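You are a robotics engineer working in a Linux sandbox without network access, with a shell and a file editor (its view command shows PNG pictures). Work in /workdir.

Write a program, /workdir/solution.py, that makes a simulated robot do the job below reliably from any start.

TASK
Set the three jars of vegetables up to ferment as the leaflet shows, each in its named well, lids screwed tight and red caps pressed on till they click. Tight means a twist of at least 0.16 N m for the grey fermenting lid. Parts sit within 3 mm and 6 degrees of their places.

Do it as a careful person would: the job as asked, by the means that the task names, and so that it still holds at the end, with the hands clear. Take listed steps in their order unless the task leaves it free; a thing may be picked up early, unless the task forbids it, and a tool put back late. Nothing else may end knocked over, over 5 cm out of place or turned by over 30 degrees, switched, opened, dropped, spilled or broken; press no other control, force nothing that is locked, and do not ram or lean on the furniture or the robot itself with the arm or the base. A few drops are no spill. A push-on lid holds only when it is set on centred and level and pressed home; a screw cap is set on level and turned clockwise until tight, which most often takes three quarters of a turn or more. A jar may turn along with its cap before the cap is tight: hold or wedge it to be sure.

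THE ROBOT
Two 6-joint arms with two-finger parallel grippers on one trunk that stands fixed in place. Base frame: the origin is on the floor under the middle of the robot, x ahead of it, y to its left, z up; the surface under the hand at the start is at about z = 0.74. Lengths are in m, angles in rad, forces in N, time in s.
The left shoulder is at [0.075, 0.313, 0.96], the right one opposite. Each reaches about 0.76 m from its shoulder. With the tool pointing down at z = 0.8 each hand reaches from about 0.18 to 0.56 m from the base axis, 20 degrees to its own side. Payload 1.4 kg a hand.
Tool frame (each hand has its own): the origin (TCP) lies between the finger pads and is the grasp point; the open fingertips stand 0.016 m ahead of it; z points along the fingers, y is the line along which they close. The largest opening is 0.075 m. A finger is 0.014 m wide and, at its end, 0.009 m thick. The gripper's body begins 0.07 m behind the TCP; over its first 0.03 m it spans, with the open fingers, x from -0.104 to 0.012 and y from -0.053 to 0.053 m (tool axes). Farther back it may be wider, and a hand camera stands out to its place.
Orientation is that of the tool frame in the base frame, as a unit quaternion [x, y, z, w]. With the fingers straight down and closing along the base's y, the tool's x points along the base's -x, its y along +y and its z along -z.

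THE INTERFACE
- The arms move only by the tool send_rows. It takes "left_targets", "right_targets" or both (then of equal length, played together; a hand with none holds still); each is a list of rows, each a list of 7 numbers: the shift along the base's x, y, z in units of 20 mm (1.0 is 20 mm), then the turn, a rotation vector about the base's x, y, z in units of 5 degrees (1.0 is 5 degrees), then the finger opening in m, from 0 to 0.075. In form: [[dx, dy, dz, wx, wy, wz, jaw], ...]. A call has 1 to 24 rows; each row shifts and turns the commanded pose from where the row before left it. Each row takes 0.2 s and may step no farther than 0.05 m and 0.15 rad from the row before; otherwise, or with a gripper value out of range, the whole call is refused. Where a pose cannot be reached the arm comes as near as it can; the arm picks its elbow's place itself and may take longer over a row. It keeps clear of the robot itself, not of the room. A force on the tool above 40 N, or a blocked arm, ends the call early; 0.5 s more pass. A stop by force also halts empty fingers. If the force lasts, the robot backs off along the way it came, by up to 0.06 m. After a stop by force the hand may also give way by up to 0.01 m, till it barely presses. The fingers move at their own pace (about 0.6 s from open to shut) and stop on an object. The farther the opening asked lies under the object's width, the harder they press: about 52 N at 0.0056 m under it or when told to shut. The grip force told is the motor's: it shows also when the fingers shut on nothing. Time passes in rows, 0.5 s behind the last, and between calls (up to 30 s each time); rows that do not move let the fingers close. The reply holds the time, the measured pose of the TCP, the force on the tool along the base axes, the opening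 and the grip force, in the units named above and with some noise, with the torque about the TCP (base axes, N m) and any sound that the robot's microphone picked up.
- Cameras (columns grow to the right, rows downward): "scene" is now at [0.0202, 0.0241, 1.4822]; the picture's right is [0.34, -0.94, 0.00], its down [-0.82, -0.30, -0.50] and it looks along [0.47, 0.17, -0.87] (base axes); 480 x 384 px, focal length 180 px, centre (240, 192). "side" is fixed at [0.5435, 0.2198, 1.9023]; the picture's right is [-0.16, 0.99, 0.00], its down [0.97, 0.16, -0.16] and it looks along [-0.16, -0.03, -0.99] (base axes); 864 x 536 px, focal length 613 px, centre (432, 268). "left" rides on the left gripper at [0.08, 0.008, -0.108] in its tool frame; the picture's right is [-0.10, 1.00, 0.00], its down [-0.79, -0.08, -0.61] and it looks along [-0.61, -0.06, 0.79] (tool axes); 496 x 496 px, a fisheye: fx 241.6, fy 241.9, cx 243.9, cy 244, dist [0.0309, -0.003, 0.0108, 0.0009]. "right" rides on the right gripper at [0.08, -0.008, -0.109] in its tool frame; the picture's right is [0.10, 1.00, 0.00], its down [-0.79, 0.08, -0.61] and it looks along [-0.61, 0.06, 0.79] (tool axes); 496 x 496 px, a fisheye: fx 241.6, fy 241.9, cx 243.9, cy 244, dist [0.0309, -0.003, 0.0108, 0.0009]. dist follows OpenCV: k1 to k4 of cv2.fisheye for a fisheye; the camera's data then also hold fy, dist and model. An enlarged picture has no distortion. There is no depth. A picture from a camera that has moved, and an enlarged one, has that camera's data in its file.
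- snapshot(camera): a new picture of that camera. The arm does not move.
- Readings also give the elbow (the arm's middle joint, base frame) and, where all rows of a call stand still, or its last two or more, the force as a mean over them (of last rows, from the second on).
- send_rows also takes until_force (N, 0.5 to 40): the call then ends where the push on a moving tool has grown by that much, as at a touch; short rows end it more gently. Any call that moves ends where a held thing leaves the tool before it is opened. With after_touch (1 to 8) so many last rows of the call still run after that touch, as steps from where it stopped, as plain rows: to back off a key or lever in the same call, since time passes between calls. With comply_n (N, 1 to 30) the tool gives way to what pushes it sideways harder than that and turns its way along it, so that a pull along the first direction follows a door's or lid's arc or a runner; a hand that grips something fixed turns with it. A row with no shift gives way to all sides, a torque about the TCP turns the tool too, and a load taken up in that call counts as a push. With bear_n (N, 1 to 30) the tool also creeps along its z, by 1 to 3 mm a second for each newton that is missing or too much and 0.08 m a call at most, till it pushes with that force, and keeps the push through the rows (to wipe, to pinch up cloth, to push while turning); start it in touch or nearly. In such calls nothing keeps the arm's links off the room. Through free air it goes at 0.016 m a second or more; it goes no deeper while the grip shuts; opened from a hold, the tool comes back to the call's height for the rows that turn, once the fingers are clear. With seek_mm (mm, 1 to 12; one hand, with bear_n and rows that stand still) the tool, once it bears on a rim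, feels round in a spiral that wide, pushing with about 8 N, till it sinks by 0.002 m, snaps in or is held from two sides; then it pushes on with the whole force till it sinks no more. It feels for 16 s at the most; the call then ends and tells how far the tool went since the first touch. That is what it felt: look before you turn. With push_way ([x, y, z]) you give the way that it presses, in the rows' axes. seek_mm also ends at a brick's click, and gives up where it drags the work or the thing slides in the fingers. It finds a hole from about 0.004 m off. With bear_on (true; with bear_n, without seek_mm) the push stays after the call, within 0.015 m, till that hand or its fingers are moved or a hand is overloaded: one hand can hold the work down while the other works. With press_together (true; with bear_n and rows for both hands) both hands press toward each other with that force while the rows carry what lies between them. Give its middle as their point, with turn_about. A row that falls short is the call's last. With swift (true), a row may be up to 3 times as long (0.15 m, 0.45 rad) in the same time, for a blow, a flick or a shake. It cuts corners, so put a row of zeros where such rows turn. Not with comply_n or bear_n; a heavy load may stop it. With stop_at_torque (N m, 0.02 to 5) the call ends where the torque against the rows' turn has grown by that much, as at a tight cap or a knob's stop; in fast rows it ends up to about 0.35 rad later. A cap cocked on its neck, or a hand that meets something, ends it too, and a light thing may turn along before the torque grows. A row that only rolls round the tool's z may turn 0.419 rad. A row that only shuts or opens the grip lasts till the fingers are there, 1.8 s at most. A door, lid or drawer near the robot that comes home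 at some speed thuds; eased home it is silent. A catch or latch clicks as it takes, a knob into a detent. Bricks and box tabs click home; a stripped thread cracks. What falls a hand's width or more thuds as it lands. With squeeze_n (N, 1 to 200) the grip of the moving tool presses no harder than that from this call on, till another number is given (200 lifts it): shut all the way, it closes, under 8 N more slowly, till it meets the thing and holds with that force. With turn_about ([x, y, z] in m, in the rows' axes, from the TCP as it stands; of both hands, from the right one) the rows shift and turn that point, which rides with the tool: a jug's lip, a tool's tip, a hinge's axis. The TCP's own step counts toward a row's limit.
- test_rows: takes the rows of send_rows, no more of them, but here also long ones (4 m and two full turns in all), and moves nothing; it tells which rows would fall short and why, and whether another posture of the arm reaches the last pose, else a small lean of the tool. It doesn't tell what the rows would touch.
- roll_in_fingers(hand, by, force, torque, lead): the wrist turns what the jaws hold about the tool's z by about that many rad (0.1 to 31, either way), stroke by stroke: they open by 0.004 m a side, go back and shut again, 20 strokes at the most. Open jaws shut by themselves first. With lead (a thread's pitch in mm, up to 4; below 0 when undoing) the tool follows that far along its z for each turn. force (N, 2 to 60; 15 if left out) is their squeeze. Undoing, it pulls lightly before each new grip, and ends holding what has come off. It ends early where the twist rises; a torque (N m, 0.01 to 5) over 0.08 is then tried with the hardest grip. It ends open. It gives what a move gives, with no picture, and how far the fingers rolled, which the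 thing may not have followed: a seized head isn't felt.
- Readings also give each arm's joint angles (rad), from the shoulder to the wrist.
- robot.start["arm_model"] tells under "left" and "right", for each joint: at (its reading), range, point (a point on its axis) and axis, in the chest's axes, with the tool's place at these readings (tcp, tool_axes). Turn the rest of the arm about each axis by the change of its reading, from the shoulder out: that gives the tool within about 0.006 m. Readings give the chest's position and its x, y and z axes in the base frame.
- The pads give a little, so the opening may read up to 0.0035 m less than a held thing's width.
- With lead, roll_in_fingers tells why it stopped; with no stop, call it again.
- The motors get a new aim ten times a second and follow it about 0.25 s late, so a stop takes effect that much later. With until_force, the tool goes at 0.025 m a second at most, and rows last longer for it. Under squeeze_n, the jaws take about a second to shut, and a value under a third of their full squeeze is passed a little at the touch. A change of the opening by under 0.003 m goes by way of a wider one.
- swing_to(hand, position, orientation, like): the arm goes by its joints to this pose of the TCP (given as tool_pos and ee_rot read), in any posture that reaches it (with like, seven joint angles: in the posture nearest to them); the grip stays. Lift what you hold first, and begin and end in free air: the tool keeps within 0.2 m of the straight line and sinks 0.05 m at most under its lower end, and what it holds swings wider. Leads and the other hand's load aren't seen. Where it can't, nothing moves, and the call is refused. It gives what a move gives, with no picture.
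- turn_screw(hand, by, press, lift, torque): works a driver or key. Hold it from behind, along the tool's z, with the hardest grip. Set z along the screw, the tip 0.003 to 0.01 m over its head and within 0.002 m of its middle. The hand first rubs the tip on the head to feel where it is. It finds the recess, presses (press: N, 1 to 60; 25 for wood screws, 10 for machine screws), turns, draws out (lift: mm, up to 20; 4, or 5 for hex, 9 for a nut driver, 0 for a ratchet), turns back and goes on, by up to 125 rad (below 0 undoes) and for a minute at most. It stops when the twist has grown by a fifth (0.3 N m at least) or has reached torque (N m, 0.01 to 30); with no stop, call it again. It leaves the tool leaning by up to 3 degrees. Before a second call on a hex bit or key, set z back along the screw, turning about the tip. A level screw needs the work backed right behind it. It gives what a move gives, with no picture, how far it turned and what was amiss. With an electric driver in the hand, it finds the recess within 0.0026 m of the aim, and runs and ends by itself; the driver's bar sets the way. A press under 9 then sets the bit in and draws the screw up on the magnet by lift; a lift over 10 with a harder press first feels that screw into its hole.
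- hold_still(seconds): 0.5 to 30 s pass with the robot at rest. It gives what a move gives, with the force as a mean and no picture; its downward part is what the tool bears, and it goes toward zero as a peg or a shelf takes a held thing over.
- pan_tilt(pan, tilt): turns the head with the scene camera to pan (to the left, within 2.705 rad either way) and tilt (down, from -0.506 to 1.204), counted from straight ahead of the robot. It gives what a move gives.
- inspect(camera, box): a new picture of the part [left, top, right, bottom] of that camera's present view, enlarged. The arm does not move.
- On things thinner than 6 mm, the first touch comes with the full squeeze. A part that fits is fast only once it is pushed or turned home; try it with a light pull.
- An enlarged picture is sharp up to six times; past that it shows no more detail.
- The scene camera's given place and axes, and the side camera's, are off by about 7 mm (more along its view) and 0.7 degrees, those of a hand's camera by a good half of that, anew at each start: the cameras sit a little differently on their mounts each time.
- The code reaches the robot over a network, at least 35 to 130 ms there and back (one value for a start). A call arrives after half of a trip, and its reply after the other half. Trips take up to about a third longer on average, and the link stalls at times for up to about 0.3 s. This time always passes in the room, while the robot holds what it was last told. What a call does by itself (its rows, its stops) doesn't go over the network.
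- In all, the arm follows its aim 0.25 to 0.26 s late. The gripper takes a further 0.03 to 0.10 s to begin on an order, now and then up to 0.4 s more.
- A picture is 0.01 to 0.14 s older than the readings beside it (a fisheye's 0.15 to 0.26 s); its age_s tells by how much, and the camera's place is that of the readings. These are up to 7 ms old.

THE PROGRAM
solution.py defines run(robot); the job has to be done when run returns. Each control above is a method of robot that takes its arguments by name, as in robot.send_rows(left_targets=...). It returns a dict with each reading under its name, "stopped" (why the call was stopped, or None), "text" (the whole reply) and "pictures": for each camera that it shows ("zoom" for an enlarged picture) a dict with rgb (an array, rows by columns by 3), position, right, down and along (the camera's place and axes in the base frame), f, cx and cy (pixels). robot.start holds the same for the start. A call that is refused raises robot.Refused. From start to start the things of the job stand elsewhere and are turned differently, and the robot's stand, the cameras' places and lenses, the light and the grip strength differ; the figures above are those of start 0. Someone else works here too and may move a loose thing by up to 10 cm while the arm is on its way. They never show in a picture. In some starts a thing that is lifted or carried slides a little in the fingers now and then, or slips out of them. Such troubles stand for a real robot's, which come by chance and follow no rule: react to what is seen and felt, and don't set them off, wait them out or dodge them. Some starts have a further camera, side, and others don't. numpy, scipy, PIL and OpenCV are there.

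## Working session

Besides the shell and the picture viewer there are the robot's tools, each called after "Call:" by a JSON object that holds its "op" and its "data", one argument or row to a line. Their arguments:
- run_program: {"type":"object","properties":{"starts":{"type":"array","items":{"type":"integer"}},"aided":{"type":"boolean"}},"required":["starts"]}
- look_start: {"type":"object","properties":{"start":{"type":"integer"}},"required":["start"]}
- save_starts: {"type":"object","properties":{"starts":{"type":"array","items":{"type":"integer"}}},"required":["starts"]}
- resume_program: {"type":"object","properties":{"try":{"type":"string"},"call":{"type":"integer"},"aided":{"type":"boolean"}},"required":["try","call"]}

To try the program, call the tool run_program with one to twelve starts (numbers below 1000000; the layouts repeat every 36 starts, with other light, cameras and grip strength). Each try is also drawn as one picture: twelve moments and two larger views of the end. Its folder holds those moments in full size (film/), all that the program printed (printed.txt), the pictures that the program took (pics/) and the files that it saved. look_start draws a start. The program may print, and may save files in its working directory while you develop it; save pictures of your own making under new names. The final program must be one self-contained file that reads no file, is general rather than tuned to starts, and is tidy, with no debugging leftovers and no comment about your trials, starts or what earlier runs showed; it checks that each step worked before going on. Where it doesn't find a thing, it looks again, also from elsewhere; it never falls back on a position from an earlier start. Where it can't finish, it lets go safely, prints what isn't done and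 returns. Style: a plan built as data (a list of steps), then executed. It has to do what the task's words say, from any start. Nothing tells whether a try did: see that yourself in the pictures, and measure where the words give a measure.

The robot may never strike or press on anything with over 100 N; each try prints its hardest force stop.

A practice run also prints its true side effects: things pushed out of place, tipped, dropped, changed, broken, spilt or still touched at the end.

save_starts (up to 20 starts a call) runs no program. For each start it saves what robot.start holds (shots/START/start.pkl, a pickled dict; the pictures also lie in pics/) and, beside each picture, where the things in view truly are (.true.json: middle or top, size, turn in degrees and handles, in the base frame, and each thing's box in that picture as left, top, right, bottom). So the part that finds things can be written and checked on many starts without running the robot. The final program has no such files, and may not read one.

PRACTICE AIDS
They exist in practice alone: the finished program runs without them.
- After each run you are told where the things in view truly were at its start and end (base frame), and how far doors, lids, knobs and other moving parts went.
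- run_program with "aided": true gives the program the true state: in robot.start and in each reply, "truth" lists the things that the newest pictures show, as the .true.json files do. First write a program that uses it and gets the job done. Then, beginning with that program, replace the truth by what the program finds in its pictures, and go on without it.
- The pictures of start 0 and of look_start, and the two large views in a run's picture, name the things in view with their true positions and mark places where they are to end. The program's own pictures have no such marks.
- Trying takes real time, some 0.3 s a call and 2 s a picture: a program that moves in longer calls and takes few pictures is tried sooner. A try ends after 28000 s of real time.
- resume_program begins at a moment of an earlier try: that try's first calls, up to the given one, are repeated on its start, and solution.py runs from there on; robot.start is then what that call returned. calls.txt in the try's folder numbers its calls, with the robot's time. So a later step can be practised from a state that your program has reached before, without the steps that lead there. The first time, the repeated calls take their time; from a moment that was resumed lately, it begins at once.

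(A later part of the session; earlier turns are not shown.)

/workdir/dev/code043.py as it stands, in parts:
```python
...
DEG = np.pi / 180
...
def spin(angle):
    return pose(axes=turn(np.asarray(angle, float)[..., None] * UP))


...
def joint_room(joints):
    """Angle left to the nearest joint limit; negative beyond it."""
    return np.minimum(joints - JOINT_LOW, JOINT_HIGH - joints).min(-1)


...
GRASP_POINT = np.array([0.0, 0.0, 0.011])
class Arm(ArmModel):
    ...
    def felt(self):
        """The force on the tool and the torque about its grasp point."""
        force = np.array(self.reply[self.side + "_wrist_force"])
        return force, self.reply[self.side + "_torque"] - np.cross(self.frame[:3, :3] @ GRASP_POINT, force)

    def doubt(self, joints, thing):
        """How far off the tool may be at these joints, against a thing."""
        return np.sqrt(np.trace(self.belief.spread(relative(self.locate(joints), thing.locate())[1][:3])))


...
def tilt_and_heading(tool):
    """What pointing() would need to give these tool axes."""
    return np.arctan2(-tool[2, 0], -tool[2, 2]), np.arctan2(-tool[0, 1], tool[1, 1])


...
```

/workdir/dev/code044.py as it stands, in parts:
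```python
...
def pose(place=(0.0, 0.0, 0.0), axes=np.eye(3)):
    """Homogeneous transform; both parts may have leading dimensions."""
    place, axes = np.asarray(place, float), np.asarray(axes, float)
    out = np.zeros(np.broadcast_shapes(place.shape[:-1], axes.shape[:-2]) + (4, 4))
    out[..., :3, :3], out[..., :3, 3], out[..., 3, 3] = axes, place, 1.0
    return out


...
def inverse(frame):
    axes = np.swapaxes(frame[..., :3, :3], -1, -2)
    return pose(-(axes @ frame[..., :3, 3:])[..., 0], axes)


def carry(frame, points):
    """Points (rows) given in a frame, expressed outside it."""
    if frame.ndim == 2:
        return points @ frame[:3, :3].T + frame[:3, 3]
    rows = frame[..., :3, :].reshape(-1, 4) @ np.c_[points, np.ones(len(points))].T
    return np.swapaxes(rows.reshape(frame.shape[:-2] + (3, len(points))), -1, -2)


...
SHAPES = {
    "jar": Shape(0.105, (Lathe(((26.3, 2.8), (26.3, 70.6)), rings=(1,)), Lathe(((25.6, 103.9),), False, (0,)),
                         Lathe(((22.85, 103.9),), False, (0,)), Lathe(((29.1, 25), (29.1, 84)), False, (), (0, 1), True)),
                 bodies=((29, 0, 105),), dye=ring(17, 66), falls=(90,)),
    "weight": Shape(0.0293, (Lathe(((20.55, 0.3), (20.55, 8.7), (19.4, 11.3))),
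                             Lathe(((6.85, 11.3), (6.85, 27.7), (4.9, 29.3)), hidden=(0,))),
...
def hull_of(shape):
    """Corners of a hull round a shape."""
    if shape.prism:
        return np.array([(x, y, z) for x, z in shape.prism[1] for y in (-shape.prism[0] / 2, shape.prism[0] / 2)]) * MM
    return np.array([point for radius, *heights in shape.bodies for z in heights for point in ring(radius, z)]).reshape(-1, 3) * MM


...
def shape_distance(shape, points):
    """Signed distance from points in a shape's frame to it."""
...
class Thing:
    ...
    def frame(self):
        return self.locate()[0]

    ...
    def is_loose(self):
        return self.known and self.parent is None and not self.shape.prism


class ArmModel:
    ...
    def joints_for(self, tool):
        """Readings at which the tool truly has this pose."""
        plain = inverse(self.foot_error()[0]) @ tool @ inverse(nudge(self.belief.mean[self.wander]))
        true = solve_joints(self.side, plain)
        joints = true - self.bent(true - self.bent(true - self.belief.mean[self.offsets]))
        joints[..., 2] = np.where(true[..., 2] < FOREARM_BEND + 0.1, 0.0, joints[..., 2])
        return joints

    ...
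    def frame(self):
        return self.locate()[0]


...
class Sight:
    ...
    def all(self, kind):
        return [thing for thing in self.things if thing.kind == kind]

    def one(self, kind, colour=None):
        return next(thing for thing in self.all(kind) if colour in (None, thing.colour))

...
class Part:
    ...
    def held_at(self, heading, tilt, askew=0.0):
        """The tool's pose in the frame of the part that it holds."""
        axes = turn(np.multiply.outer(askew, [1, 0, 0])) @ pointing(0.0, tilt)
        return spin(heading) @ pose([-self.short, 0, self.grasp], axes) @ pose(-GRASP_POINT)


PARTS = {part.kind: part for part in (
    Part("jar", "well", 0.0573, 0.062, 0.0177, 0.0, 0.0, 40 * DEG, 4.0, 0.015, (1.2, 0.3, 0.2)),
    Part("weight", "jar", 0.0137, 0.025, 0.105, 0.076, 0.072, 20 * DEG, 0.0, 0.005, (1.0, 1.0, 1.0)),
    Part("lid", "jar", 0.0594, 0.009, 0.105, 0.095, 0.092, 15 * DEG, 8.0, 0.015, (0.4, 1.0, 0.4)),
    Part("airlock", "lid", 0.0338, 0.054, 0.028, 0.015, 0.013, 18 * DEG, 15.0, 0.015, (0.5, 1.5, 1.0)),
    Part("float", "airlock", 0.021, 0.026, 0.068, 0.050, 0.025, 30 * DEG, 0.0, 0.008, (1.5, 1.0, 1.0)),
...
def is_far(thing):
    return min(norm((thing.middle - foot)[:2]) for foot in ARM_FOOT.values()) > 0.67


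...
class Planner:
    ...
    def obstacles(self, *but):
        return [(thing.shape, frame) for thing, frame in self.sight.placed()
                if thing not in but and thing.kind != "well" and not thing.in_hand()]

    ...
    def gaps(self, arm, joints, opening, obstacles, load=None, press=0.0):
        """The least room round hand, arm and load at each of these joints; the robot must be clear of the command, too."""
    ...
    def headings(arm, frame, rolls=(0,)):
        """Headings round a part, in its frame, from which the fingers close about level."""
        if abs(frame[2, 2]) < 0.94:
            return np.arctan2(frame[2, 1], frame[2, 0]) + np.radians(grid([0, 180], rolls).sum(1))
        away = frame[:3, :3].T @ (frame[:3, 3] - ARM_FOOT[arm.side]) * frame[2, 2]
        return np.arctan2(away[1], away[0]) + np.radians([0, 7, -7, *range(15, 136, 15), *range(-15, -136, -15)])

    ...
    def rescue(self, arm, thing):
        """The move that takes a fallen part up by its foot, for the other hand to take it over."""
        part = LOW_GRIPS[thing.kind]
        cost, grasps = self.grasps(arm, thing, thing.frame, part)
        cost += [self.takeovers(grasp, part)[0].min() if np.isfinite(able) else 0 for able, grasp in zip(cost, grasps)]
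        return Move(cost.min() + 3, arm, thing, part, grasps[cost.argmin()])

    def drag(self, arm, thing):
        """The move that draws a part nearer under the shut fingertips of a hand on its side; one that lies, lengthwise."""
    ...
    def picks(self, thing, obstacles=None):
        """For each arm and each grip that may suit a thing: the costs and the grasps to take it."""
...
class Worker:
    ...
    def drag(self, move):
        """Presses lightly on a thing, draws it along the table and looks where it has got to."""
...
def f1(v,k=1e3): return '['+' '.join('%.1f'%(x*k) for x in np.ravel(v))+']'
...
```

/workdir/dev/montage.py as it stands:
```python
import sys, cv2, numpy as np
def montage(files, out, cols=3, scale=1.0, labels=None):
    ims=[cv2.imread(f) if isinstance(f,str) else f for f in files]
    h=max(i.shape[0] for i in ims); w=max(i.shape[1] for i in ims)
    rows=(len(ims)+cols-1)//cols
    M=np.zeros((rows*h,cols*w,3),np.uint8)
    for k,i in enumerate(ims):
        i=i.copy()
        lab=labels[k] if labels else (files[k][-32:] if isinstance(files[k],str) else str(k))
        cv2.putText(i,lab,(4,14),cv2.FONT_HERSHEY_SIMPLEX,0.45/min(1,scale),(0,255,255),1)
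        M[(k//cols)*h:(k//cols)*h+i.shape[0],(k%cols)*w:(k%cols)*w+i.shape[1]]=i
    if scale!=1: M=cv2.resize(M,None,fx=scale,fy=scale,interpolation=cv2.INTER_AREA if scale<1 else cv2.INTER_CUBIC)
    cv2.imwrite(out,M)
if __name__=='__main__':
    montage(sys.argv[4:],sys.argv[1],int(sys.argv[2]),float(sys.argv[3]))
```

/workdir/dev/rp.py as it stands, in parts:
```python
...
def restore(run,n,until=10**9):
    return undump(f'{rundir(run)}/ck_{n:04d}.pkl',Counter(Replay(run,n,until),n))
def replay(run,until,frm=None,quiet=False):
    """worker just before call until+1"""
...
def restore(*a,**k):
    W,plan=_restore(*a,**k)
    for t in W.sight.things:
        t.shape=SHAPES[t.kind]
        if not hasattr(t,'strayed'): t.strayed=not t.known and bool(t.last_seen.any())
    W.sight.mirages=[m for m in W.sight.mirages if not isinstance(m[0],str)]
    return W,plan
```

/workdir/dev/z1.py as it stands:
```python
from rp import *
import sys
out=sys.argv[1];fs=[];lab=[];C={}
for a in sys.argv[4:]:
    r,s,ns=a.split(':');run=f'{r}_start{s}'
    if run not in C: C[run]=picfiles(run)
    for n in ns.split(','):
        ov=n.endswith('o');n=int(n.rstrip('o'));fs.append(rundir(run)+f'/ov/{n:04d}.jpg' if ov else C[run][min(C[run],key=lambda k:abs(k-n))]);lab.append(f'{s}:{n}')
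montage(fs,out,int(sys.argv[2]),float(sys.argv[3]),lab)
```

View /tmp/a.png

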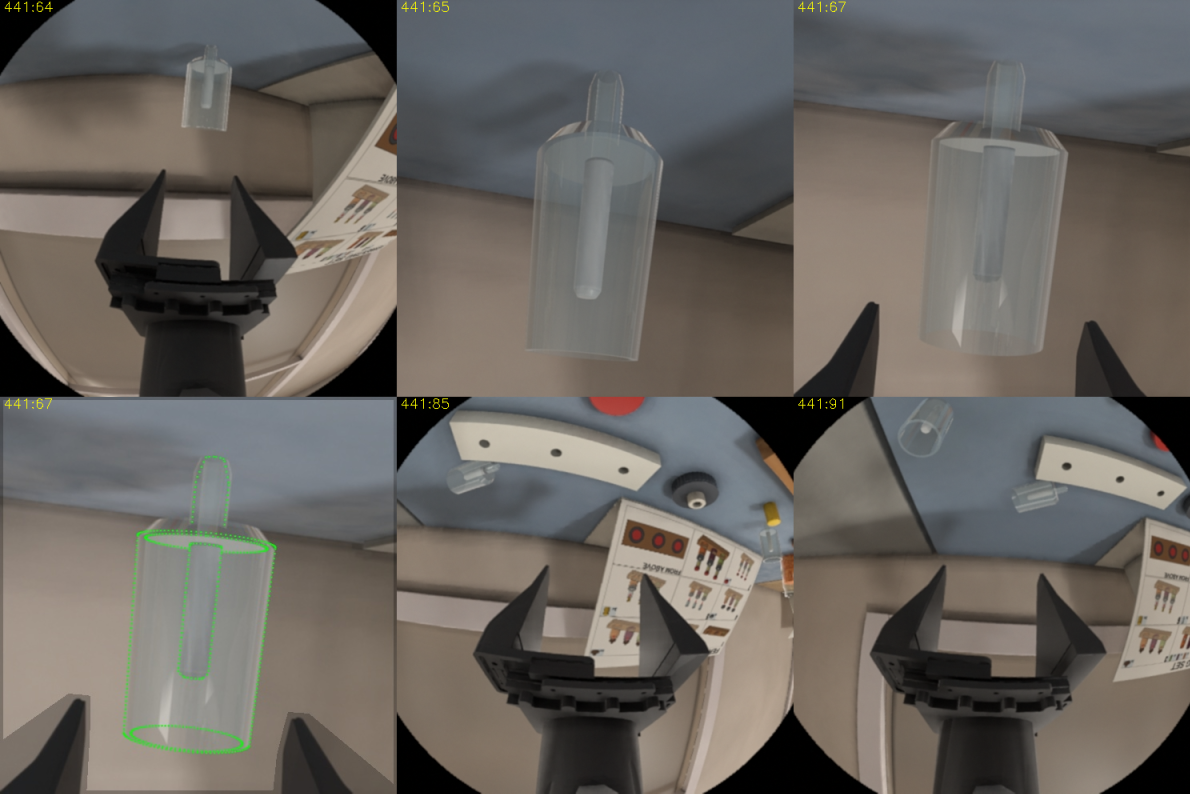

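```bash
cd /workdir/dev && cat rp.py; cat w24.py; ls ../runs/044_start441/*.pkl | head -50; cat src/10_shapes.py | sed -n 1,120p
```

```text
"""offline: load sources + harness, replay a run from a checkpoint"""
import glob,os,json,pickle,types
os.environ.setdefault('OMP_NUM_THREADS','1')
for _f in [os.environ['CODE']] if 'CODE' in os.environ else sorted(glob.glob('/workdir/dev/src/*.py'))+['/workdir/dev/harness.py']: exec(compile(open(_f).read(),_f,'exec'))
from montage import montage
WRITE_OV=False
class Refused(Exception): pass
class End(BaseException): pass
def rundir(r): return glob.glob(f'/workdir/runs/{r}')[0] if not r.startswith('/') else r
def replies(run):
    out={};f=open(rundir(run)+'/replies.pkl','rb')
    while True:
        try: n,name,k,d=pickle.load(f)
        except EOFError: return out
        out[n]=name,k,d
def picfiles(run,R=None):
    R=R or replies(run);fs=sorted((f for f in glob.glob(rundir(run)+'/pics/*.png') if '/000_' not in f),key=lambda f:int(f.split('/')[-1].split('_')[0]))
    ns=[n for n in R if R[n][0] in('snapshot','inspect')];assert len(fs)==len(ns),(len(fs),len(ns));return dict(zip(ns,fs))
class Replay:
    Refused=Refused
    def __init__(s,run,n=0,until=10**9): s.run=rundir(run);s.start=pickle.load(open(s.run+'/start.pkl','rb'));s.R=replies(run);s.n=n;s.until=until;s.files=picfiles(run,s.R)
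    def reply(s,n):
        name,k,d=s.R[n];d=dict(d);d['pictures']={c:dict(p,rgb=cv2.imread(s.files[n])[:,:,::-1].copy()) for c,p in d['pictures'].items() if name in('snapshot','inspect')};return d
    def __getattr__(s,name):
        if name.startswith('__'): raise AttributeError(name)
        def f(**k):
            if s.n>=s.until or s.n+1 not in s.R: raise End('end')
            if s.R[s.n+1][0]!=name: raise End(f'diverged at {s.n+1}: {name} vs {s.R[s.n+1][0]}')
            s.n+=1;return s.reply(s.n)
        return f
def checkpoints(run): return sorted(int(f[-8:-4]) for f in glob.glob(rundir(run)+'/ck_*.pkl'))
def restore(run,n,until=10**9):
    return undump(f'{rundir(run)}/ck_{n:04d}.pkl',Counter(Replay(run,n,until),n))
def replay(run,until,frm=None,quiet=False):
    """worker just before call until+1"""
    global LOG
    n=max(c for c in checkpoints(run) if c<=(until-1 if frm is None else frm));W,plan=restore(run,n,until);old=LOG
    if quiet: LOG=open(os.devnull,'w')
    try:
        while step:=W.next_step(plan): W.attempt(step)
    except End as e:
        if str(e)!='end': print(e)
    LOG=old;return W
_restore=restore
def restore(*a,**k):
    W,plan=_restore(*a,**k)
    for t in W.sight.things:
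        t.shape=SHAPES[t.kind]
        if not hasattr(t,'strayed'): t.strayed=not t.known and bool(t.last_seen.any())
    W.sight.mirages=[m for m in W.sight.mirages if not isinstance(m[0],str)]
    return W,plan
"""real slide pictures: follow_slide of src against truth"""
import sys,os,re,textwrap,pickle
os.environ['CODE']=sys.argv[1]
import rp
from rp import *
src=open('src/40_sight.py').read();m=re.search(r'    def follow_slide.*?(?=\n    def )',src,re.S)[0]
m=m.replace("        if merit > max(","        self.dbg=(fitted,before,merit,frame,finds)\n        if merit > max(")
exec(textwrap.dedent(m),rp.__dict__);exec(re.search(r'class Look:.*?(?=@dataclass)',src,re.S)[0],rp.__dict__);exec('Sight.'+re.search('SLIDE_SPREAD = .*',src)[0],rp.__dict__)
rp.print=lambda *a:None;ims=[];P=lambda *a:sys.stdout.write(' '.join(map(str,a))+'\n')
for a in sys.argv[2:]:
    name_,n=a.split(':');n=int(n)
    ck=max(c for c in checkpoints(name_) if c<=n-2);L=open(rundir(name_)+'/log.txt').read();L=L[:re.search(rf'STEP .* call {ck} ',L).start()]
    rp.DONE[:]=[types.SimpleNamespace(kind=k) for k in re.findall(r'SLID (\w+)',L)]
    W=replay(name_,n-1,quiet=True);S=W.sight;S.robot=Counter(Replay(name_,n-1),n-1);rp.LOG=open(os.devnull,'w')
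    arm=W.busy_arm();t=arm.held;look=S.hand_look(arm.side);im0=overlay(S,look,1,[t]);rp.follow_slide(S,look,t);fitted,before,merit,frame,finds=S.dbg
    def d(fr): return f'swing {lean(inverse(before)@fr)/DEG:.0f} lean {lean(fr)/DEG:.0f} pinch{f1(carry(inverse(fr),carry(arm.frame,GRASP_POINT)))}'
    P(a,t.colour,'stay %.2f best %.2f'%(fitted(before,S.SLIDE_SPREAD/4)[0],merit),d(frame),'true',tru_(S.robot,t,d=.06))
    if os.environ.get('V'):
        for s,fr in finds[:6]: P('    %.2f'%s,d(fr))
    t.rest=t.rest@inverse(t.frame)@frame
    im=overlay(S,look,1,[t]);c=cv2.cvtColor((look.coloured(t.colour)*255).astype(np.uint8),cv2.COLOR_GRAY2BGR) if t.shape.dye else im
    ims.append(np.vstack([x[0:310,110:390] for x in(im0,im,c)]))
cv2.imwrite('m.png',cv2.resize(np.hstack(ims),None,fx=1.2,fy=1.2))
../runs/044_start441/ck_0000.pkl
../runs/044_start441/ck_0013.pkl
../runs/044_start441/ck_0071.pkl
../runs/044_start441/ck_0093.pkl
../runs/044_start441/ck_0120.pkl
../runs/044_start441/ck_0144.pkl
../runs/044_start441/ck_0168.pkl
../runs/044_start441/ck_0189.pkl
../runs/044_start441/ck_0215.pkl
../runs/044_start441/ck_0245.pkl
../runs/044_start441/ck_0297.pkl
../runs/044_start441/ck_0366.pkl
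../runs/044_start441/ck_0436.pkl
../runs/044_start441/ck_0462.pkl
../runs/044_start441/ck_0489.pkl
../runs/044_start441/ck_0500.pkl
../runs/044_start441/ck_0508.pkl
../runs/044_start441/ck_0516.pkl
../runs/044_start441/ck_0524.pkl
../runs/044_start441/ck_0532.pkl
../runs/044_start441/ck_0540.pkl
../runs/044_start441/ck_0548.pkl
../runs/044_start441/ck_0556.pkl
../runs/044_start441/ck_0586.pkl
../runs/044_start441/ck_0631.pkl
../runs/044_start441/ck_0672.pkl
../runs/044_start441/ck_0702.pkl
../runs/044_start441/ck_0712.pkl
../runs/044_start441/replies.pkl
../runs/044_start441/start.pkl
# ---------------------------------------------------------------------------- shapes

@dataclass
class Lathe:
    """A surface of revolution: (radius, height) in mm from the bottom up."""
    profile: tuple
    solid: bool = True
    rings: tuple = ()     # corners whose whole circle shows
    hidden: tuple = ()    # corners whose circle does not show
    faint: bool = False   # shows only in close pictures or from the side
    sunk: float = 0.0     # how far up it lies in the hollow of the part's foot


@dataclass
class Shape:
    height: float
    lathes: tuple = ()
    prism: tuple = ()     # length along y and the cross-section's corners (x, z), in mm
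    bodies: tuple = ()    # cylinders (radius, bottom, top) in mm that fill the thing out
    dye: tuple = ()       # points in mm that show its colour
    falls: tuple = ()     # degrees by which it may lean once it has fallen


def ring(radius, height, count=12):
    return tuple((radius * np.cos(a), radius * np.sin(a), height) for a in np.arange(count) * 2 * np.pi / count)


def block(length, width, height):
    return length, ((-width / 2, 0), (width / 2, 0), (width / 2, height), (-width / 2, height))


SHAPES = {
    "jar": Shape(0.105, (Lathe(((26.3, 2.8), (26.3, 70.6)), rings=(1,)), Lathe(((25.6, 103.9),), False, (0,)),
                         Lathe(((22.85, 103.9),), False, (0,)), Lathe(((29.1, 25), (29.1, 84)), False, (), (0, 1), True)),
                 bodies=((29, 0, 105),), dye=ring(17, 66), falls=(90,)),
    "weight": Shape(0.0293, (Lathe(((20.55, 0.3), (20.55, 8.7), (19.4, 11.3))),
                             Lathe(((6.85, 11.3), (6.85, 27.7), (4.9, 29.3)), hidden=(0,))),
                    bodies=((20.6, 0, 11), (7, 11, 29.3)), dye=ring(15, 6), falls=(127, 180)),
    "lid": Shape(0.0278, (Lathe(((29.7, 0), (29.7, 15.2))), Lathe(((11, 15.5), (11, 26.7), (10.1, 27.8))),
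                          Lathe(((6.2, 27.8),), False, (0,)), Lathe(((26, 0.6),), False, (0,), sunk=0.6)),
                 bodies=((30, 0, 15.5), (11, 15.5, 28)), dye=ring(25, 8), falls=(90, 148, 180)),
    "airlock": Shape(0.068, (Lathe(((17, 18.5), (17, 68)), False, (1,)), Lathe(((15.1, 68),), False, (0,)),
                             Lathe(((15.1, 18.9),), False, (0,)), Lathe(((3.95, 19.4), (3.95, 50.5), (2.6, 51.8))),
                             Lathe(((2.3, 0), (4, 5), (4, 15)), False, (), (1, 2), True)),
                     bodies=((4, 0, 18), (17, 18, 68)), falls=(90, 180)),
    "float": Shape(0.03, (Lathe(((10.4, 0), (10.4, 29), (9.3, 29.9))), Lathe(((6.75, 1.3),), False, (0,), sunk=1.3)),
                   bodies=((10.5, 0, 30),), dye=ring(6, 18), falls=(90, 180)),
    "cap": Shape(0.012, (Lathe(((20.4, 0), (20.4, 11.4), (19.3, 12))), Lathe(((17.4, 0.7),), False, (0,), sunk=0.7)),
                 bodies=((20.5, 0, 12),), dye=ring(14, 7), falls=(90, 180)),
    "well": Shape(0.0177, (Lathe(((30.4, 17.7),), False, (0,)),)),
    "stand": Shape(0.028, prism=block(300, 92, 27.7),
                   dye=tuple(itertools.product((-34, 34), (-138, -50, 50, 138), (27.7,)))),
    "rack": Shape(0.017, prism=block(200, 50, 17), dye=tuple(itertools.product((-15, 15), (-88, -30, 30, 88), (17,)))),
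    "leaflet": Shape(0.265, prism=(420, ((0, 0), (120, 0), (144, 265))),
                     dye=tuple((144 * up, y, 265 * up) for up in (0.05, 0.3, 0.58, 0.85) for y in (-195, -75, 75, 195))),
}
WELL_FLOOR, WELL_PITCH = 0.010, 0.1
VEGETABLES = ("kraut", "beet", "carrot")
# Colours against the table's: log red/green, log blue/green and log brightness.
COLOURS = {
    "kraut": (0.05, -0.6, 0.12), "beet": (0.68, 0.08, -0.9), "carrot": (0.66, -0.76, -0.25),
    "weight": (0.34, -0.3, -0.44), "lid": (0.07, -0.04, -0.62), "float": (0.28, -1.16, 0.15),
    "cap": (1.16, -0.2, -0.8), "stand": (0.43, -0.51, -0.12), "rack": (0.14, -0.2, 0.36), "leaflet": (0.15, -0.2, 0.25),
}


def lathe_outline(lathe, eye, step):
    """Points and tangents of a lathe's outline as seen from eye."""
    profile = np.array(lathe.profile, float) * MM
    facing, away = np.arctan2(eye[1], eye[0]), max(np.hypot(eye[0], eye[1]), 1e-6)
    rises = np.diff(profile, axis=0)
    grazing = np.arccos(np.clip((profile[:-1, 0] + rises[:, 0] * (eye[2] - profile[:-1, 1]) / rises[:, 1]) / away, -1, 1))
    seen = [np.pi * (eye[2] < profile[0, 1]), *grazing, np.pi * (eye[2] > profile[-1, 1])]
    for corner, (radius, height) in enumerate(profile):
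        low, high = sorted(seen[corner:corner + 2])
        low *= corner not in lathe.rings
        count = int((high - low) * radius / min(step, radius / 4) + 0.5) * (corner not in lathe.hidden)
        arc = low + (high - low) * (np.arange(count) + 0.5) / max(count, 1)
        arc = facing + np.r_[arc, -arc]
        yield np.c_[radius * np.cos(arc), radius * np.sin(arc), height + 0 * arc, -np.sin(arc), np.cos(arc), 0 * arc]
    for start, rise, angle in zip(profile, rises, grazing):
        count = int(norm(rise) / step) * (0 < angle < np.pi)
        line = start + rise * (np.arange(count)[:, None] + 0.5) / max(count, 1)
        for way in (facing - angle, facing + angle):
            plane = np.array([[np.cos(way), np.sin(way), 0], [0, 0, 1]])
            yield np.c_[line @ plane, np.tile(unit(rise) @ plane, (count, 1))]


def line_outline(start, end, step):
    count = max(int(norm(end - start) / step), 1)
    points = start + (end - start) * (np.arange(count)[:, None] + 0.5) / count
    return np.c_[points, np.tile(unit(end - start), (count, 1))]


def prism_faces(prism):
    """Outward normals and offsets of a prism's faces: the long ones, then the two ends."""
    section = np.insert(np.array(prism[1], float) * MM, 1, 0, axis=1)
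    normals = unit(np.cross([0, 1, 0], np.roll(section, -1, 0) - section))
    offsets = np.r_[(normals * section).sum(1), [prism[0] * MM / 2] * 2]
    return section, np.r_[normals, [[0, -1, 0], [0, 1, 0]]], offsets


def prism_outline(prism, eye, step):
    section, normals, offsets = prism_faces(prism)
    shows = normals @ eye > offsets
    ends = normals[-2:] * offsets[-1]
    for face, (corner, following) in enumerate(zip(section, np.roll(section, -1, 0))):
        if shows[face] or shows[(face - 1) % len(section)]:
            yield line_outline(corner + ends[0], corner + ends[1], step)
        for end, end_shows in zip(ends, shows[-2:]):
            if shows[face] or end_shows:
                yield line_outline(corner + end, following + end, step)


def behind_cylinder(points, eye, radius, bottom, top):
    ray = eye - points
    a = (ray[:, :2] ** 2).sum(1) + 1e-12
    b = (points[:, :2] * ray[:, :2]).sum(1)
    square = b * b - a * ((points[:, :2] ** 2).sum(1) - radius ** 2)
    root = np.sqrt(np.maximum(square, 0))
```

```bash
cd /workdir/dev && cat > w25.py <<'EOF'
from rp import *
import sys
W,plan=restore(sys.argv[1],int(sys.argv[2]));S=W.sight;P=W.planner
for t in S.all('airlock'):
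    if t.is_loose():
        print('airlock',f1(t.middle),f1(t.frame[:3,2],1),'foot',f1(t.frame[:3,3]))
        rack=S.one('rack');print('rack',f1(rack.frame[:3,3]),f1(rack.frame[:3,1],1),'dist',shape_distance(rack.shape,carry(inverse(rack.frame),carry(t.frame,hull_of(t.shape)))).min())
        for name,obs in (('all',None),('none',[(SHAPES['cap'],pose([0,0,0]))])):
            for (arm,_,g),(c,gr) in P.picks(t,obs).items(): print(name,arm.side,g.grasp,g.endwise,'%.2f'%c.min(),g.tilts[c.argmin()])
        for arm in W.arms.values():
            print('rescue',arm.side,P.rescue(arm,t).cost,'drag',P.drag(arm,t).cost, 'far',is_far(t))
print([ (t.kind,f1(t.middle)) for t in S.things if t.is_loose()]);print(S.table)
EOF
python w25.py 044_start441 489
```

```text
airlock [682.5 -285.9 757.0] [0.5 -0.9 0.0] foot [665.9 -256.2 757.0]
rack [632.3 -196.8 740.0] [-0.0 1.0 -0.0] dist 0.0021365821102456058
all left 0.054 False inf -60
all left 0.005 True inf 110
all left 0.058 True inf -70
all right 0.054 False inf -60
all right 0.005 True inf 110
all right 0.058 True inf -70
none left 0.054 False inf -60
none left 0.005 True inf 110
none left 0.058 True inf -70
none right 0.054 False inf -60
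none right 0.005 True 1.88 137
none right 0.058 True inf -70
rescue left inf drag inf far False
rescue right inf drag inf far False
[('cap', '[392.6 -19.0 746.0]'), ('cap', '[409.9 -89.8 746.0]'), ('cap', '[558.9 -167.4 746.0]'), ('float', '[576.2 94.2 754.8]'), ('float', '[394.4 -331.4 754.9]'), ('float', '[529.3 -223.0 754.9]'), ('airlock', '[682.5 -285.9 757.0]')]
[[ 0.345 -0.465]
 [ 0.895 -0.465]
 [ 0.895  0.705]
 [ 0.345  0.705]]
```

```bash
cd /workdir/dev && for r in 038_start117 038_start81 038_start9 039_start369 040_start405 038_start153; do echo == $r; grep "short 0.006" -A16 ../runs/$r/log.txt | cut -c1-150 | awk '/grip/{print;exit}{print}'; done
```

```text
== 038_start117
PICK airlock right at[797.1 -180.4 773.9] cost 3.94 tilt 69 short 0.006 place ('[453.2 317.9 740.0]', '[0.0 0.0 1.0]')
  drv 67 r n30 at[782.0 -183.9 852.9] miss[0.9 -1.5 1.3] F[-7.0 -1.3 1.4] Tz 0.01 w 53.5  
  look 68 air:0.81[-1.1 -3.6 -0.7] 
  look 69 air:0.79[0.0 0.2 0.0]  air-true[-0.7 1.4 -0.0] lean 0.1/0
  drv 70 r n1 at[780.6 -182.9 850.7] miss[-0.7 0.3 -0.3] F[5.1 0.4 -1.2] Tz 0.01 w 53.5  
  drv 71 r n5 at[780.4 -184.1 812.6] miss[-0.9 -0.8 -0.4] F[-3.4 0.0 0.6] Tz -0.02 w 53.5  
  look 72 air:0.68[0.6 0.4 0.9]  air-true[-0.7 1.4 -0.0] lean 0.1/0
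  grip 73 (0.0,) -> 31.7 f 53.0 moved[-0.2 -0.6 0.2]
== 038_start81
PICK airlock right at[794.0 -187.3 774.0] cost 3.88 tilt 68 short 0.006 place ('[446.6 321.4 740.0]', '[0.0 0.0 1.0]')
  drv 65 r n31 at[778.2 -190.7 854.2] miss[0.3 -1.3 2.2] F[-6.8 -0.4 0.9] Tz -0.01 w 54.3  
  look 66 air:0.61 
  look 67 air:0.70[-0.1 -0.2 0.2]  air-true[-3.0 -5.3 -0.0] lean 0.0/0
  drv 68 r n6 at[777.2 -189.8 812.5] miss[-0.9 0.1 -0.7] F[-3.4 -0.6 1.2] Tz -0.02 w 54.3  
  look 69 air:0.64[-0.1 0.0 -0.5]  air-true[-3.0 -5.3 -0.0] lean 0.0/0
  grip 70 (0.0,) -> 31.7 f 52.9 moved[-0.3 -0.6 0.6]
== 038_start9
PICK airlock right at[801.5 -187.8 774.0] cost 4.06 tilt 69 short 0.006 place ('[480.0 305.0 740.0]', '[0.0 0.0 1.0]')
  drv 67 r n31 at[785.8 -189.4 855.7] miss[0.4 0.3 4.4] F[-6.2 -1.2 0.7] Tz 0.02 w 53.6  
  look 68 air:0.80 
  look 69 air:0.79[0.7 0.2 -0.4]  air-true[4.4 -5.8 0.1] lean 0.1/0
  drv 70 r n2 at[785.9 -191.1 851.9] miss[0.6 -0.8 0.9] F[1.2 0.5 0.7] Tz 0.03 w 53.6  
  drv 71 r n6 at[785.1 -189.1 813.7] miss[-0.2 1.2 0.6] F[-3.5 -0.4 0.5] Tz 0.01 w 53.6  
  look 72 air:0.67[0.4 1.7 0.1]  air-true[4.3 -5.7 0.1] lean 0.0/0
  drv 73 r n1 at[786.5 -188.8 813.3] miss[1.3 1.3 2.2] F[-6.1 -1.5 1.5] Tz -0.00 w 53.6  
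  drv 74 r n1 at[786.5 -190.7 813.3] miss[1.2 -0.6 2.2] F[3.7 0.7 -2.1] Tz 0.03 w 53.6  
  drv 75 r n1 at[787.3 -189.2 816.1] miss[2.0 0.8 5.0] F[0.8 -0.2 1.4] Tz -0.03 w 53.6  
  grip 76 (0.0,) -> 32.4 f 53.6 moved[-1.7 -0.2 -4.1]
== 039_start369
PICK airlock right at[798.6 -180.1 774.1] cost 4.02 tilt 68 short 0.006 place ('[540.0 -90.0 740.0]', '[0.0 0.0 1.0]')
  drv 87 l n33 at[116.6 612.0 1012.4] miss[0.1 -0.0 -1.0] F[0.5 -2.5 -0.8] Tz -0.01 w 40.8  
  drv 89 r n41 at[782.1 -179.0 852.0] miss[-0.6 3.6 0.8] F[-5.2 -1.3 1.1] Tz 0.00 w 53.7  
  look 90 air:0.67 
  look 91 air:0.80[-0.1 -0.1 -0.2] 
  drv 92 r n2 at[782.3 -184.5 850.3] miss[-0.4 -1.7 -1.0] F[1.4 0.2 -0.2] Tz 0.00 w 53.7  
  drv 93 r n6 at[783.5 -183.4 816.3] miss[0.9 -0.7 3.1] F[-2.9 0.3 2.0] Tz 0.02 w 53.7  
  look 94 air:0.69[-1.0 0.7 -0.9] 
  drv 95 r n2 at[781.2 -182.4 808.7] miss[-1.4 0.3 -2.6] F[1.5 0.7 0.3] Tz -0.04 w 53.7  
  drv 96 r n1 at[784.7 -183.5 815.8] miss[2.1 -1.0 4.6] F[-5.7 0.3 2.3] Tz -0.01 w 53.7  
  drv 97 r n2 at[782.9 -181.8 813.2] miss[0.3 0.8 2.0] F[-3.3 0.6 1.4] Tz -0.08 w 53.7  
  grip 98 (0.0,) -> 32.6 f 53.2 moved[0.1 0.0 0.1]
== 040_start405
PICK airlock right at[787.7 -186.6 774.0] cost 2.10 tilt 66 short 0.006 place ('[410.0 -85.0 740.0]', '[0.0 0.0 1.0]')
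  drv 41 l n32 at[113.1 614.1 1016.1] miss[1.2 4.6 1.8] F[0.0 0.4 -1.6] Tz -0.00 w 75.0  
  drv 43 r n28 at[433.7 -13.8 952.5] miss[1.4 3.4 0.6] F[-3.1 -3.0 -1.3] Tz 0.00 w 74.9  
  look 45 sta:0.89 cap:0.97 lid:0.92 flo:0.99 cap:0.99 lid:0.83 flo:0.96 wei:0.82 cap:0.99 wel:0.99 wel:1.00 wel:0.92 air:0.59 
  drv 46 r n18 at[750.9 -194.4 948.9] miss[-2.1 -2.1 -2.5] F[-6.3 -0.9 -1.0] Tz -0.02 w 54.1  
  look 47 air:0.79[2.2 10.9 6.0] 
  drv 48 r n7 at[771.3 -186.4 852.8] miss[-2.0 2.2 1.3] F[-3.4 -0.6 1.6] Tz 0.00 w 54.1  
  look 49 cap:1.00[0.5 3.4 -0.7] air:0.79 
  look 50 air:0.82[0.9 -0.4 -1.0] 
  drv 51 r n2 at[772.1 -188.3 850.3] miss[-0.9 0.5 -1.0] F[-6.0 -1.7 1.1] Tz 0.05 w 54.1  
  drv 52 r n5 at[770.7 -189.7 804.4] miss[-2.4 -0.9 -9.0] F[-2.7 -1.0 2.3] Tz 0.06 w 54.1  
  look 53 air:0.66[-0.0 -0.8 -0.3] 
  drv 54 r n2 at[770.9 -188.4 805.3] miss[-2.2 0.3 -6.1] F[0.7 0.8 0.9] Tz -0.01 w 54.1  
  drv 55 r n2 at[771.8 -190.4 806.8] miss[-1.2 -1.7 -4.6] F[-1.3 -0.3 -0.8] Tz -0.03 w 54.1  
  drv 56 r n2 at[769.1 -188.9 801.9] miss[-4.0 -0.2 -9.5] F[4.8 1.0 1.1] Tz 0.07 w 54.1  
  grip 57 (0.0,) -> 30.4 f 52.9 moved[2.1 0.6 5.0]
== 038_start153
PICK airlock right at[787.1 -191.6 774.0] cost 2.00 tilt 66 short 0.006 place ('[460.0 310.0 740.0]', '[0.0 0.0 1.0]')
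  drv 41 l n32 at[113.0 616.5 1013.7] miss[-1.7 3.9 1.1] F[0.6 2.2 0.8] Tz -0.02 w 74.8  
  drv 43 r n28 at[435.9 -19.7 952.3] miss[2.8 0.8 0.4] F[-3.2 -2.2 -2.0] Tz 0.03 w 75.2  
  look 45 sta:0.89 cap:0.88 lid:0.88 flo:0.99 cap:0.94 lid:0.83 flo:0.96 wei:0.76 cap:0.99 wel:0.99 wel:1.00 wel:0.98 air:0.68 
  drv 46 r n19 at[750.2 -197.0 950.7] miss[-2.3 -0.1 -0.7] F[-0.6 0.2 1.3] Tz 0.01 w 54.0  
  look 47 air:0.74[3.8 9.0 6.7] 
  drv 48 r n7 at[771.9 -192.6 850.6] miss[-1.1 1.0 -0.9] F[-5.2 -1.2 0.7] Tz -0.02 w 54.0  
  look 49 cap:0.93[-0.1 3.6 -1.1] air:0.74 
  look 50 air:0.81[0.4 -0.1 -0.7]  air-true[-9.7 -9.1 -0.1] lean 0.1/0
  drv 51 r n6 at[772.2 -194.1 812.8] miss[-0.3 -0.8 -0.6] F[0.5 -0.1 0.3] Tz 0.03 w 54.0  
  look 52 air:0.72[0.9 -1.2 -0.3]  air-true[-9.5 -9.2 -0.1] lean 0.1/0
  drv 53 r n1 at[770.1 -194.4 807.2] miss[-2.4 -0.9 -4.2] F[-0.2 0.4 1.2] Tz 0.02 w 54.0  
  drv 54 r n2 at[773.1 -192.7 811.3] miss[0.6 0.7 0.1] F[-5.2 -0.8 1.6] Tz 0.00 w 54.0  
  grip 55 (0.0,) -> 32.6 f 52.5 moved[0.8 0.1 0.6]
```

```bash
cd /workdir/dev && python z1.py /tmp/a.png 4 0.7 044:441:67 038:117:72 038:81:69 038:9:72 039:369:94 040:405:53 038:153:52; cat > w26.py <<'EOF'
from rp import *
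import sys
for run,n in (('044_start441',70),('040_start405',56)):
    W=replay(run,n,quiet=True);a=W.arms['right'];t=min(W.sight.all('airlock'),key=lambda t:norm(t.middle-a.frame[:3,3]))
    T=inverse(t.frame)@a.frame
    h=tilt_and_heading(T);R=spin(-h[1])@T
    print(run,'grasp point',f1(carry(R,GRASP_POINT)),'tips',f1(carry(R,np.array([[.007,0,.016],[-.007,0,.016]]))),'tilt',h[0]/DEG,'y',f1(R[:3,1],1),'joints',f1(a.joints,1/DEG),'room',joint_room(a.joints),'doubt',a.doubt(a.joints,t))
EOF
python w26.py; CODE=code043.py python - <<'EOF'
EOF
```

```text
044_start441 grasp point [-5.4 0.5 67.6] tips [-3.3 0.5 59.3 1.8 0.5 72.4] tilt 68.74796682348787 y [-0.0 1.0 -0.0] joints [8.2 80.3 38.1 -7.3 2.1 1.5] room 0.03398962591456456 doubt 0.0012069850507607021
diverged at 31: snapshot vs inspect
040_start405 grasp point [162.8 -490.1 268.8] tips [157.3 -490.1 262.3 170.8 -490.1 265.8] tilt 14.543503226382418 y [-0.0 1.0 -0.0] joints [-82.8 7.7 86.6 71.1 -0.5 0.3] room 0.2586361990060959 doubt 0.03266567170515627
```

View /tmp/a.png

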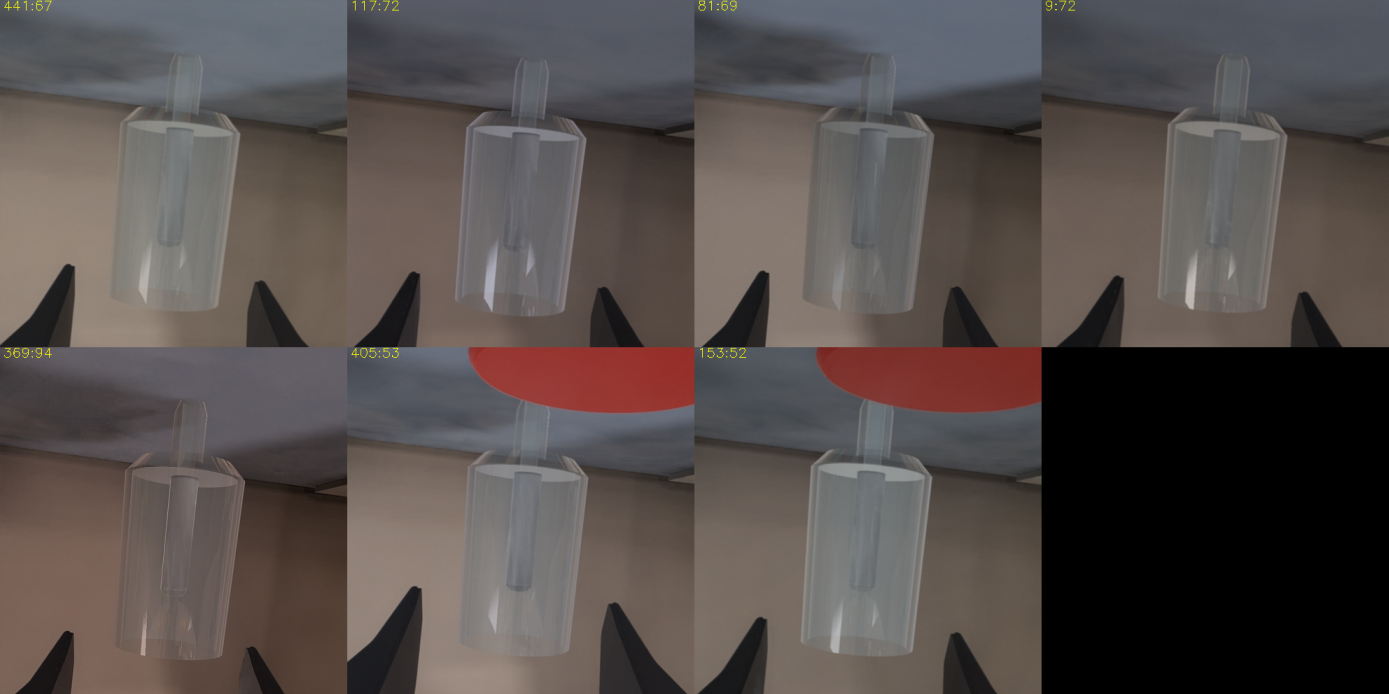

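```bash
cd /workdir/dev && cat > w27.py <<'EOF'
from rp import *
import sys
W=replay('044_start441',70,quiet=True);a=W.arms['right'];P=W.planner;t=min(W.sight.all('airlock'),key=lambda t:norm(t.middle-a.frame[:3,3]))
h=P.headings(a,t.frame)[0]
for grasp,short in((.067,.006),(.065,.003),(.064,0.),(.067,0.),(.060,0.)):
    part=replace(PARTS['airlock'],grasp=grasp,short=short)
    print(grasp,short)
    for tilt in range(66,80,2):
        T=t.frame@part.held_at(h,tilt*DEG);j=a.joints_for(T)[None]
        print('   ',tilt,'room %.3f'%joint_room(j)[0],'gap %.1f'%(1e3*P.gaps(a,j,part.opening,P.obstacles(t))[0]),'cam z %.1f'%(1e3*(carry(T,np.array([.083,0,-.123]))[2]-.74-.018)),f1(j,1/DEG))
print([(x.kind,f1(x.middle)) for x in W.sight.things if x.known and norm(x.middle-[.68,-.2,.75])<.15])
EOF
python w27.py
```

```text
0.067 0.006
    66 room -0.090 gap 10.9 cam z 28.0 [8.1 82.7 30.9 0.2 2.5 1.4]
    68 room 0.013 gap 5.5 cam z 22.5 [8.1 80.6 36.9 -5.7 2.5 1.4]
    70 room 0.089 gap 0.1 cam z 17.1 [8.1 79.4 41.2 -10.8 2.5 1.5]
    72 room 0.149 gap -5.3 cam z 11.7 [8.1 78.7 44.6 -15.5 2.5 1.5]
    74 room 0.197 gap -10.6 cam z 6.4 [8.1 78.3 47.4 -19.9 2.5 1.5]
    76 room 0.236 gap -15.9 cam z 1.2 [8.1 78.1 49.6 -24.0 2.4 1.5]
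    78 room 0.268 gap -21.1 cam z -4.1 [8.1 78.2 51.5 -28.0 2.4 1.5]
0.065 0.003
    66 room -0.184 gap 8.9 cam z 26.0 [8.1 85.5 25.6 2.7 2.5 1.4]
    68 room -0.052 gap 3.5 cam z 20.5 [8.1 82.6 33.2 -4.1 2.5 1.4]
    70 room 0.035 gap -1.9 cam z 15.1 [8.1 81.1 38.1 -9.5 2.5 1.5]
    72 room 0.101 gap -7.3 cam z 9.7 [8.1 80.2 41.9 -14.3 2.5 1.5]
    74 room 0.153 gap -12.6 cam z 4.4 [8.1 79.7 44.9 -18.8 2.5 1.5]
    76 room 0.195 gap -17.9 cam z -0.8 [8.1 79.5 47.3 -23.0 2.4 1.5]
    78 room 0.228 gap -23.1 cam z -6.1 [8.1 79.5 49.2 -27.0 2.4 1.5]
0.064 0.0
    66 room -0.630 gap 36.2 cam z 25.0 [8.1 91.4 0.0 8.6 2.5 1.4]
    68 room -0.131 gap 2.5 cam z 19.5 [8.1 85.0 28.6 -1.8 2.5 1.4]
    70 room -0.025 gap -2.9 cam z 14.1 [8.1 82.9 34.7 -7.8 2.5 1.5]
    72 room 0.049 gap -8.3 cam z 8.7 [8.1 81.7 38.9 -12.9 2.5 1.5]
    74 room 0.107 gap -13.6 cam z 3.4 [8.1 81.1 42.2 -17.5 2.5 1.5]
    76 room 0.152 gap -18.9 cam z -1.9 [8.1 80.8 44.8 -21.8 2.4 1.5]
    78 room 0.187 gap -22.1 cam z -7.1 [8.1 80.8 46.8 -25.9 2.4 1.5]
0.067 0.0
    66 room -0.630 gap 36.5 cam z 28.0 [8.1 91.0 0.0 8.9 2.5 1.4]
    68 room -0.127 gap 5.5 cam z 22.5 [8.1 84.5 28.8 -1.6 2.5 1.4]
    70 room -0.022 gap 0.1 cam z 17.1 [8.1 82.5 34.9 -7.6 2.5 1.5]
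    72 room 0.053 gap -5.3 cam z 11.7 [8.1 81.3 39.1 -12.7 2.5 1.5]
    74 room 0.110 gap -10.6 cam z 6.4 [8.1 80.6 42.4 -17.3 2.5 1.5]
    76 room 0.156 gap -15.9 cam z 1.1 [8.1 80.3 45.0 -21.6 2.4 1.5]
    78 room 0.192 gap -21.1 cam z -4.1 [8.1 80.3 47.1 -25.7 2.4 1.5]
0.06 0.0
    66 room -0.630 gap 35.9 cam z 21.0 [8.1 91.8 0.0 8.2 2.5 1.4]
    68 room -0.136 gap -1.5 cam z 15.5 [8.1 85.6 28.3 -2.1 2.5 1.4]
    70 room -0.030 gap -6.9 cam z 10.1 [8.1 83.5 34.4 -8.1 2.5 1.5]
    72 room 0.044 gap -12.3 cam z 4.7 [8.1 82.3 38.6 -13.2 2.5 1.5]
    74 room 0.101 gap -17.6 cam z -0.6 [8.1 81.7 41.9 -17.8 2.5 1.5]
    76 room 0.145 gap -22.9 cam z -5.9 [8.1 81.4 44.4 -22.1 2.4 1.5]
    78 room 0.181 gap -22.1 cam z -11.1 [8.1 81.4 46.5 -26.1 2.4 1.5]
[('rack', '[631.3 -195.4 748.5]'), ('cap', '[557.9 -165.8 746.0]'), ('airlock', '[798.8 -181.7 774.0]')]
```

```bash
cd /workdir && sed -n 60,80p runs/044_start441/calls.txt | cut -c1-200; cat > solution.py <<'EOF'
import numpy as np
def run(robot):
    robot.snapshot(camera="right")
    for jaw in (0.044, 0.039, 0.035, 0.031, 0.027, 0.0):
        r = robot.send_rows(right_targets=[[0, 0, 0, 0, 0, 0, jaw]])
        print(jaw, r["right_grip_width"], r["right_finger_force"], r["right_tool_pos"], r["right_wrist_force"])
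        robot.hold_still(seconds=0.5)
        robot.snapshot(camera="right")
EOF
```

```text
60 108.7 s send_rows
61 108.8 s inspect
62 119.2 s send_rows
63 121.2 s send_rows
64 121.3 s snapshot
65 121.9 s inspect
66 124.2 s send_rows
67 124.3 s inspect
68 125.7 s send_rows
69 126.7 s send_rows
70 127.7 s send_rows
71 129.1 s send_rows
72 131.1 s send_rows
73 136.7 s send_rows
74 140.7 s send_rows
75 140.8 s snapshot
76 140.9 s inspect
77 141.2 s inspect
78 141.3 s inspect
79 141.5 s inspect
80 141.6 s inspect
```

Call:
{"op": "resume_program", "data": {
  "try": "044_start441",
  "call": 70
}}

```text
start 441: the program ran to its end; ended at 141 s after 19 calls; force stops 0; side effects: ferment lock1 is still touched; picture: runs/045_start441/film.png
truly, at the start (base frame, m): fermenting jar stand middle [0.482, 0.117, 0.754], turned -89.0 degrees; kraut jar middle [0.748, 0.387, 0.792], turned 84.0 degrees; stoneware weight middle [0.388, 0.282, 0.755], turned 90.0 degrees; clear airlock middle [0.607, 0.147, 0.774], turned -28.0 degrees; yellow airlock float middle [0.576, 0.096, 0.755], turned 84.0 degrees; beet jar middle [0.536, 0.366, 0.792], turned -84.0 degrees; stoneware weight middle [0.579, 0.275, 0.755], turned -59.0 degrees; clear airlock middle [0.797, -0.182, 0.774], turned -80.0 degrees; yellow airlock float middle [0.527, -0.22, 0.755], turned 117.0 degrees; carrot jar middle [0.632, 0.375, 0.792], turned 86.0 degrees; stoneware weight middle [0.419, 0.592, 0.755], turned -129.0 degrees; clear airlock middle [0.578, -0.399, 0.774], turned 151.0 degrees; yellow airlock float middle [0.392, -0.327, 0.755], turned 135.0 degrees; grey fermenting lid middle [0.518, 0.586, 0.754], turned 103.0 degrees; red airlock cap middle [0.733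, -0.185, 0.746], turned 105.0 degrees; grey fermenting lid middle [0.476, -0.14, 0.754], turned -14.0 degrees
truly, at the end (base frame, m): fermenting jar stand middle [0.482, 0.117, 0.754], turned -89.0 degrees; kraut jar middle [0.513, 0.479, 0.792], turned 83.0 degrees; stoneware weight middle [0.388, 0.282, 0.755], turned 90.0 degrees; clear airlock middle [0.607, 0.147, 0.774], turned -28.0 degrees; yellow airlock float middle [0.576, 0.096, 0.755], turned 84.0 degrees; beet jar middle [0.536, 0.366, 0.792], turned -84.0 degrees; stoneware weight middle [0.579, 0.275, 0.755], turned -59.0 degrees; clear airlock middle [0.797, -0.183, 0.774], turned -67.0 degrees; yellow airlock float middle [0.527, -0.22, 0.755], turned 117.0 degrees; carrot jar middle [0.632, 0.375, 0.792], turned 86.0 degrees; stoneware weight middle [0.419, 0.592, 0.755], turned -129.0 degrees; clear airlock middle [0.578, -0.399, 0.774], turned 151.0 degrees; yellow airlock float middle [0.392, -0.327, 0.755], turned 135.0 degrees; grey fermenting lid middle [0.518, 0.586, 0.754], turned 103.0 degrees; red airlock cap middle [0.408, -0.087, 0.746], turned 127.0 degrees; grey fermenting lid middle [0.476, -0.14, 0.754], turned -14.0 degrees
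0.044 0.0434 0.0 [0.7843, -0.1881, 0.8152] [3.1, 0.7, -1.0]
0.039 0.0385 0.0 [0.7842, -0.1878, 0.815] [0.2, 0.2, 0.2]
0.035 0.0344 0.1 [0.7844, -0.1886, 0.815] [-1.3, 0.6, 0.3]
0.031 0.0324 9.8 [0.7844, -0.1883, 0.8152] [-0.2, 0.1, 0.2]
0.027 0.0316 49.1 [0.7844, -0.188, 0.8152] [0.0, 0.3, 0.3]
0.0 0.0316 49.4 [0.7844, -0.188, 0.8152] [0.2, 0.5, 0.7]
```

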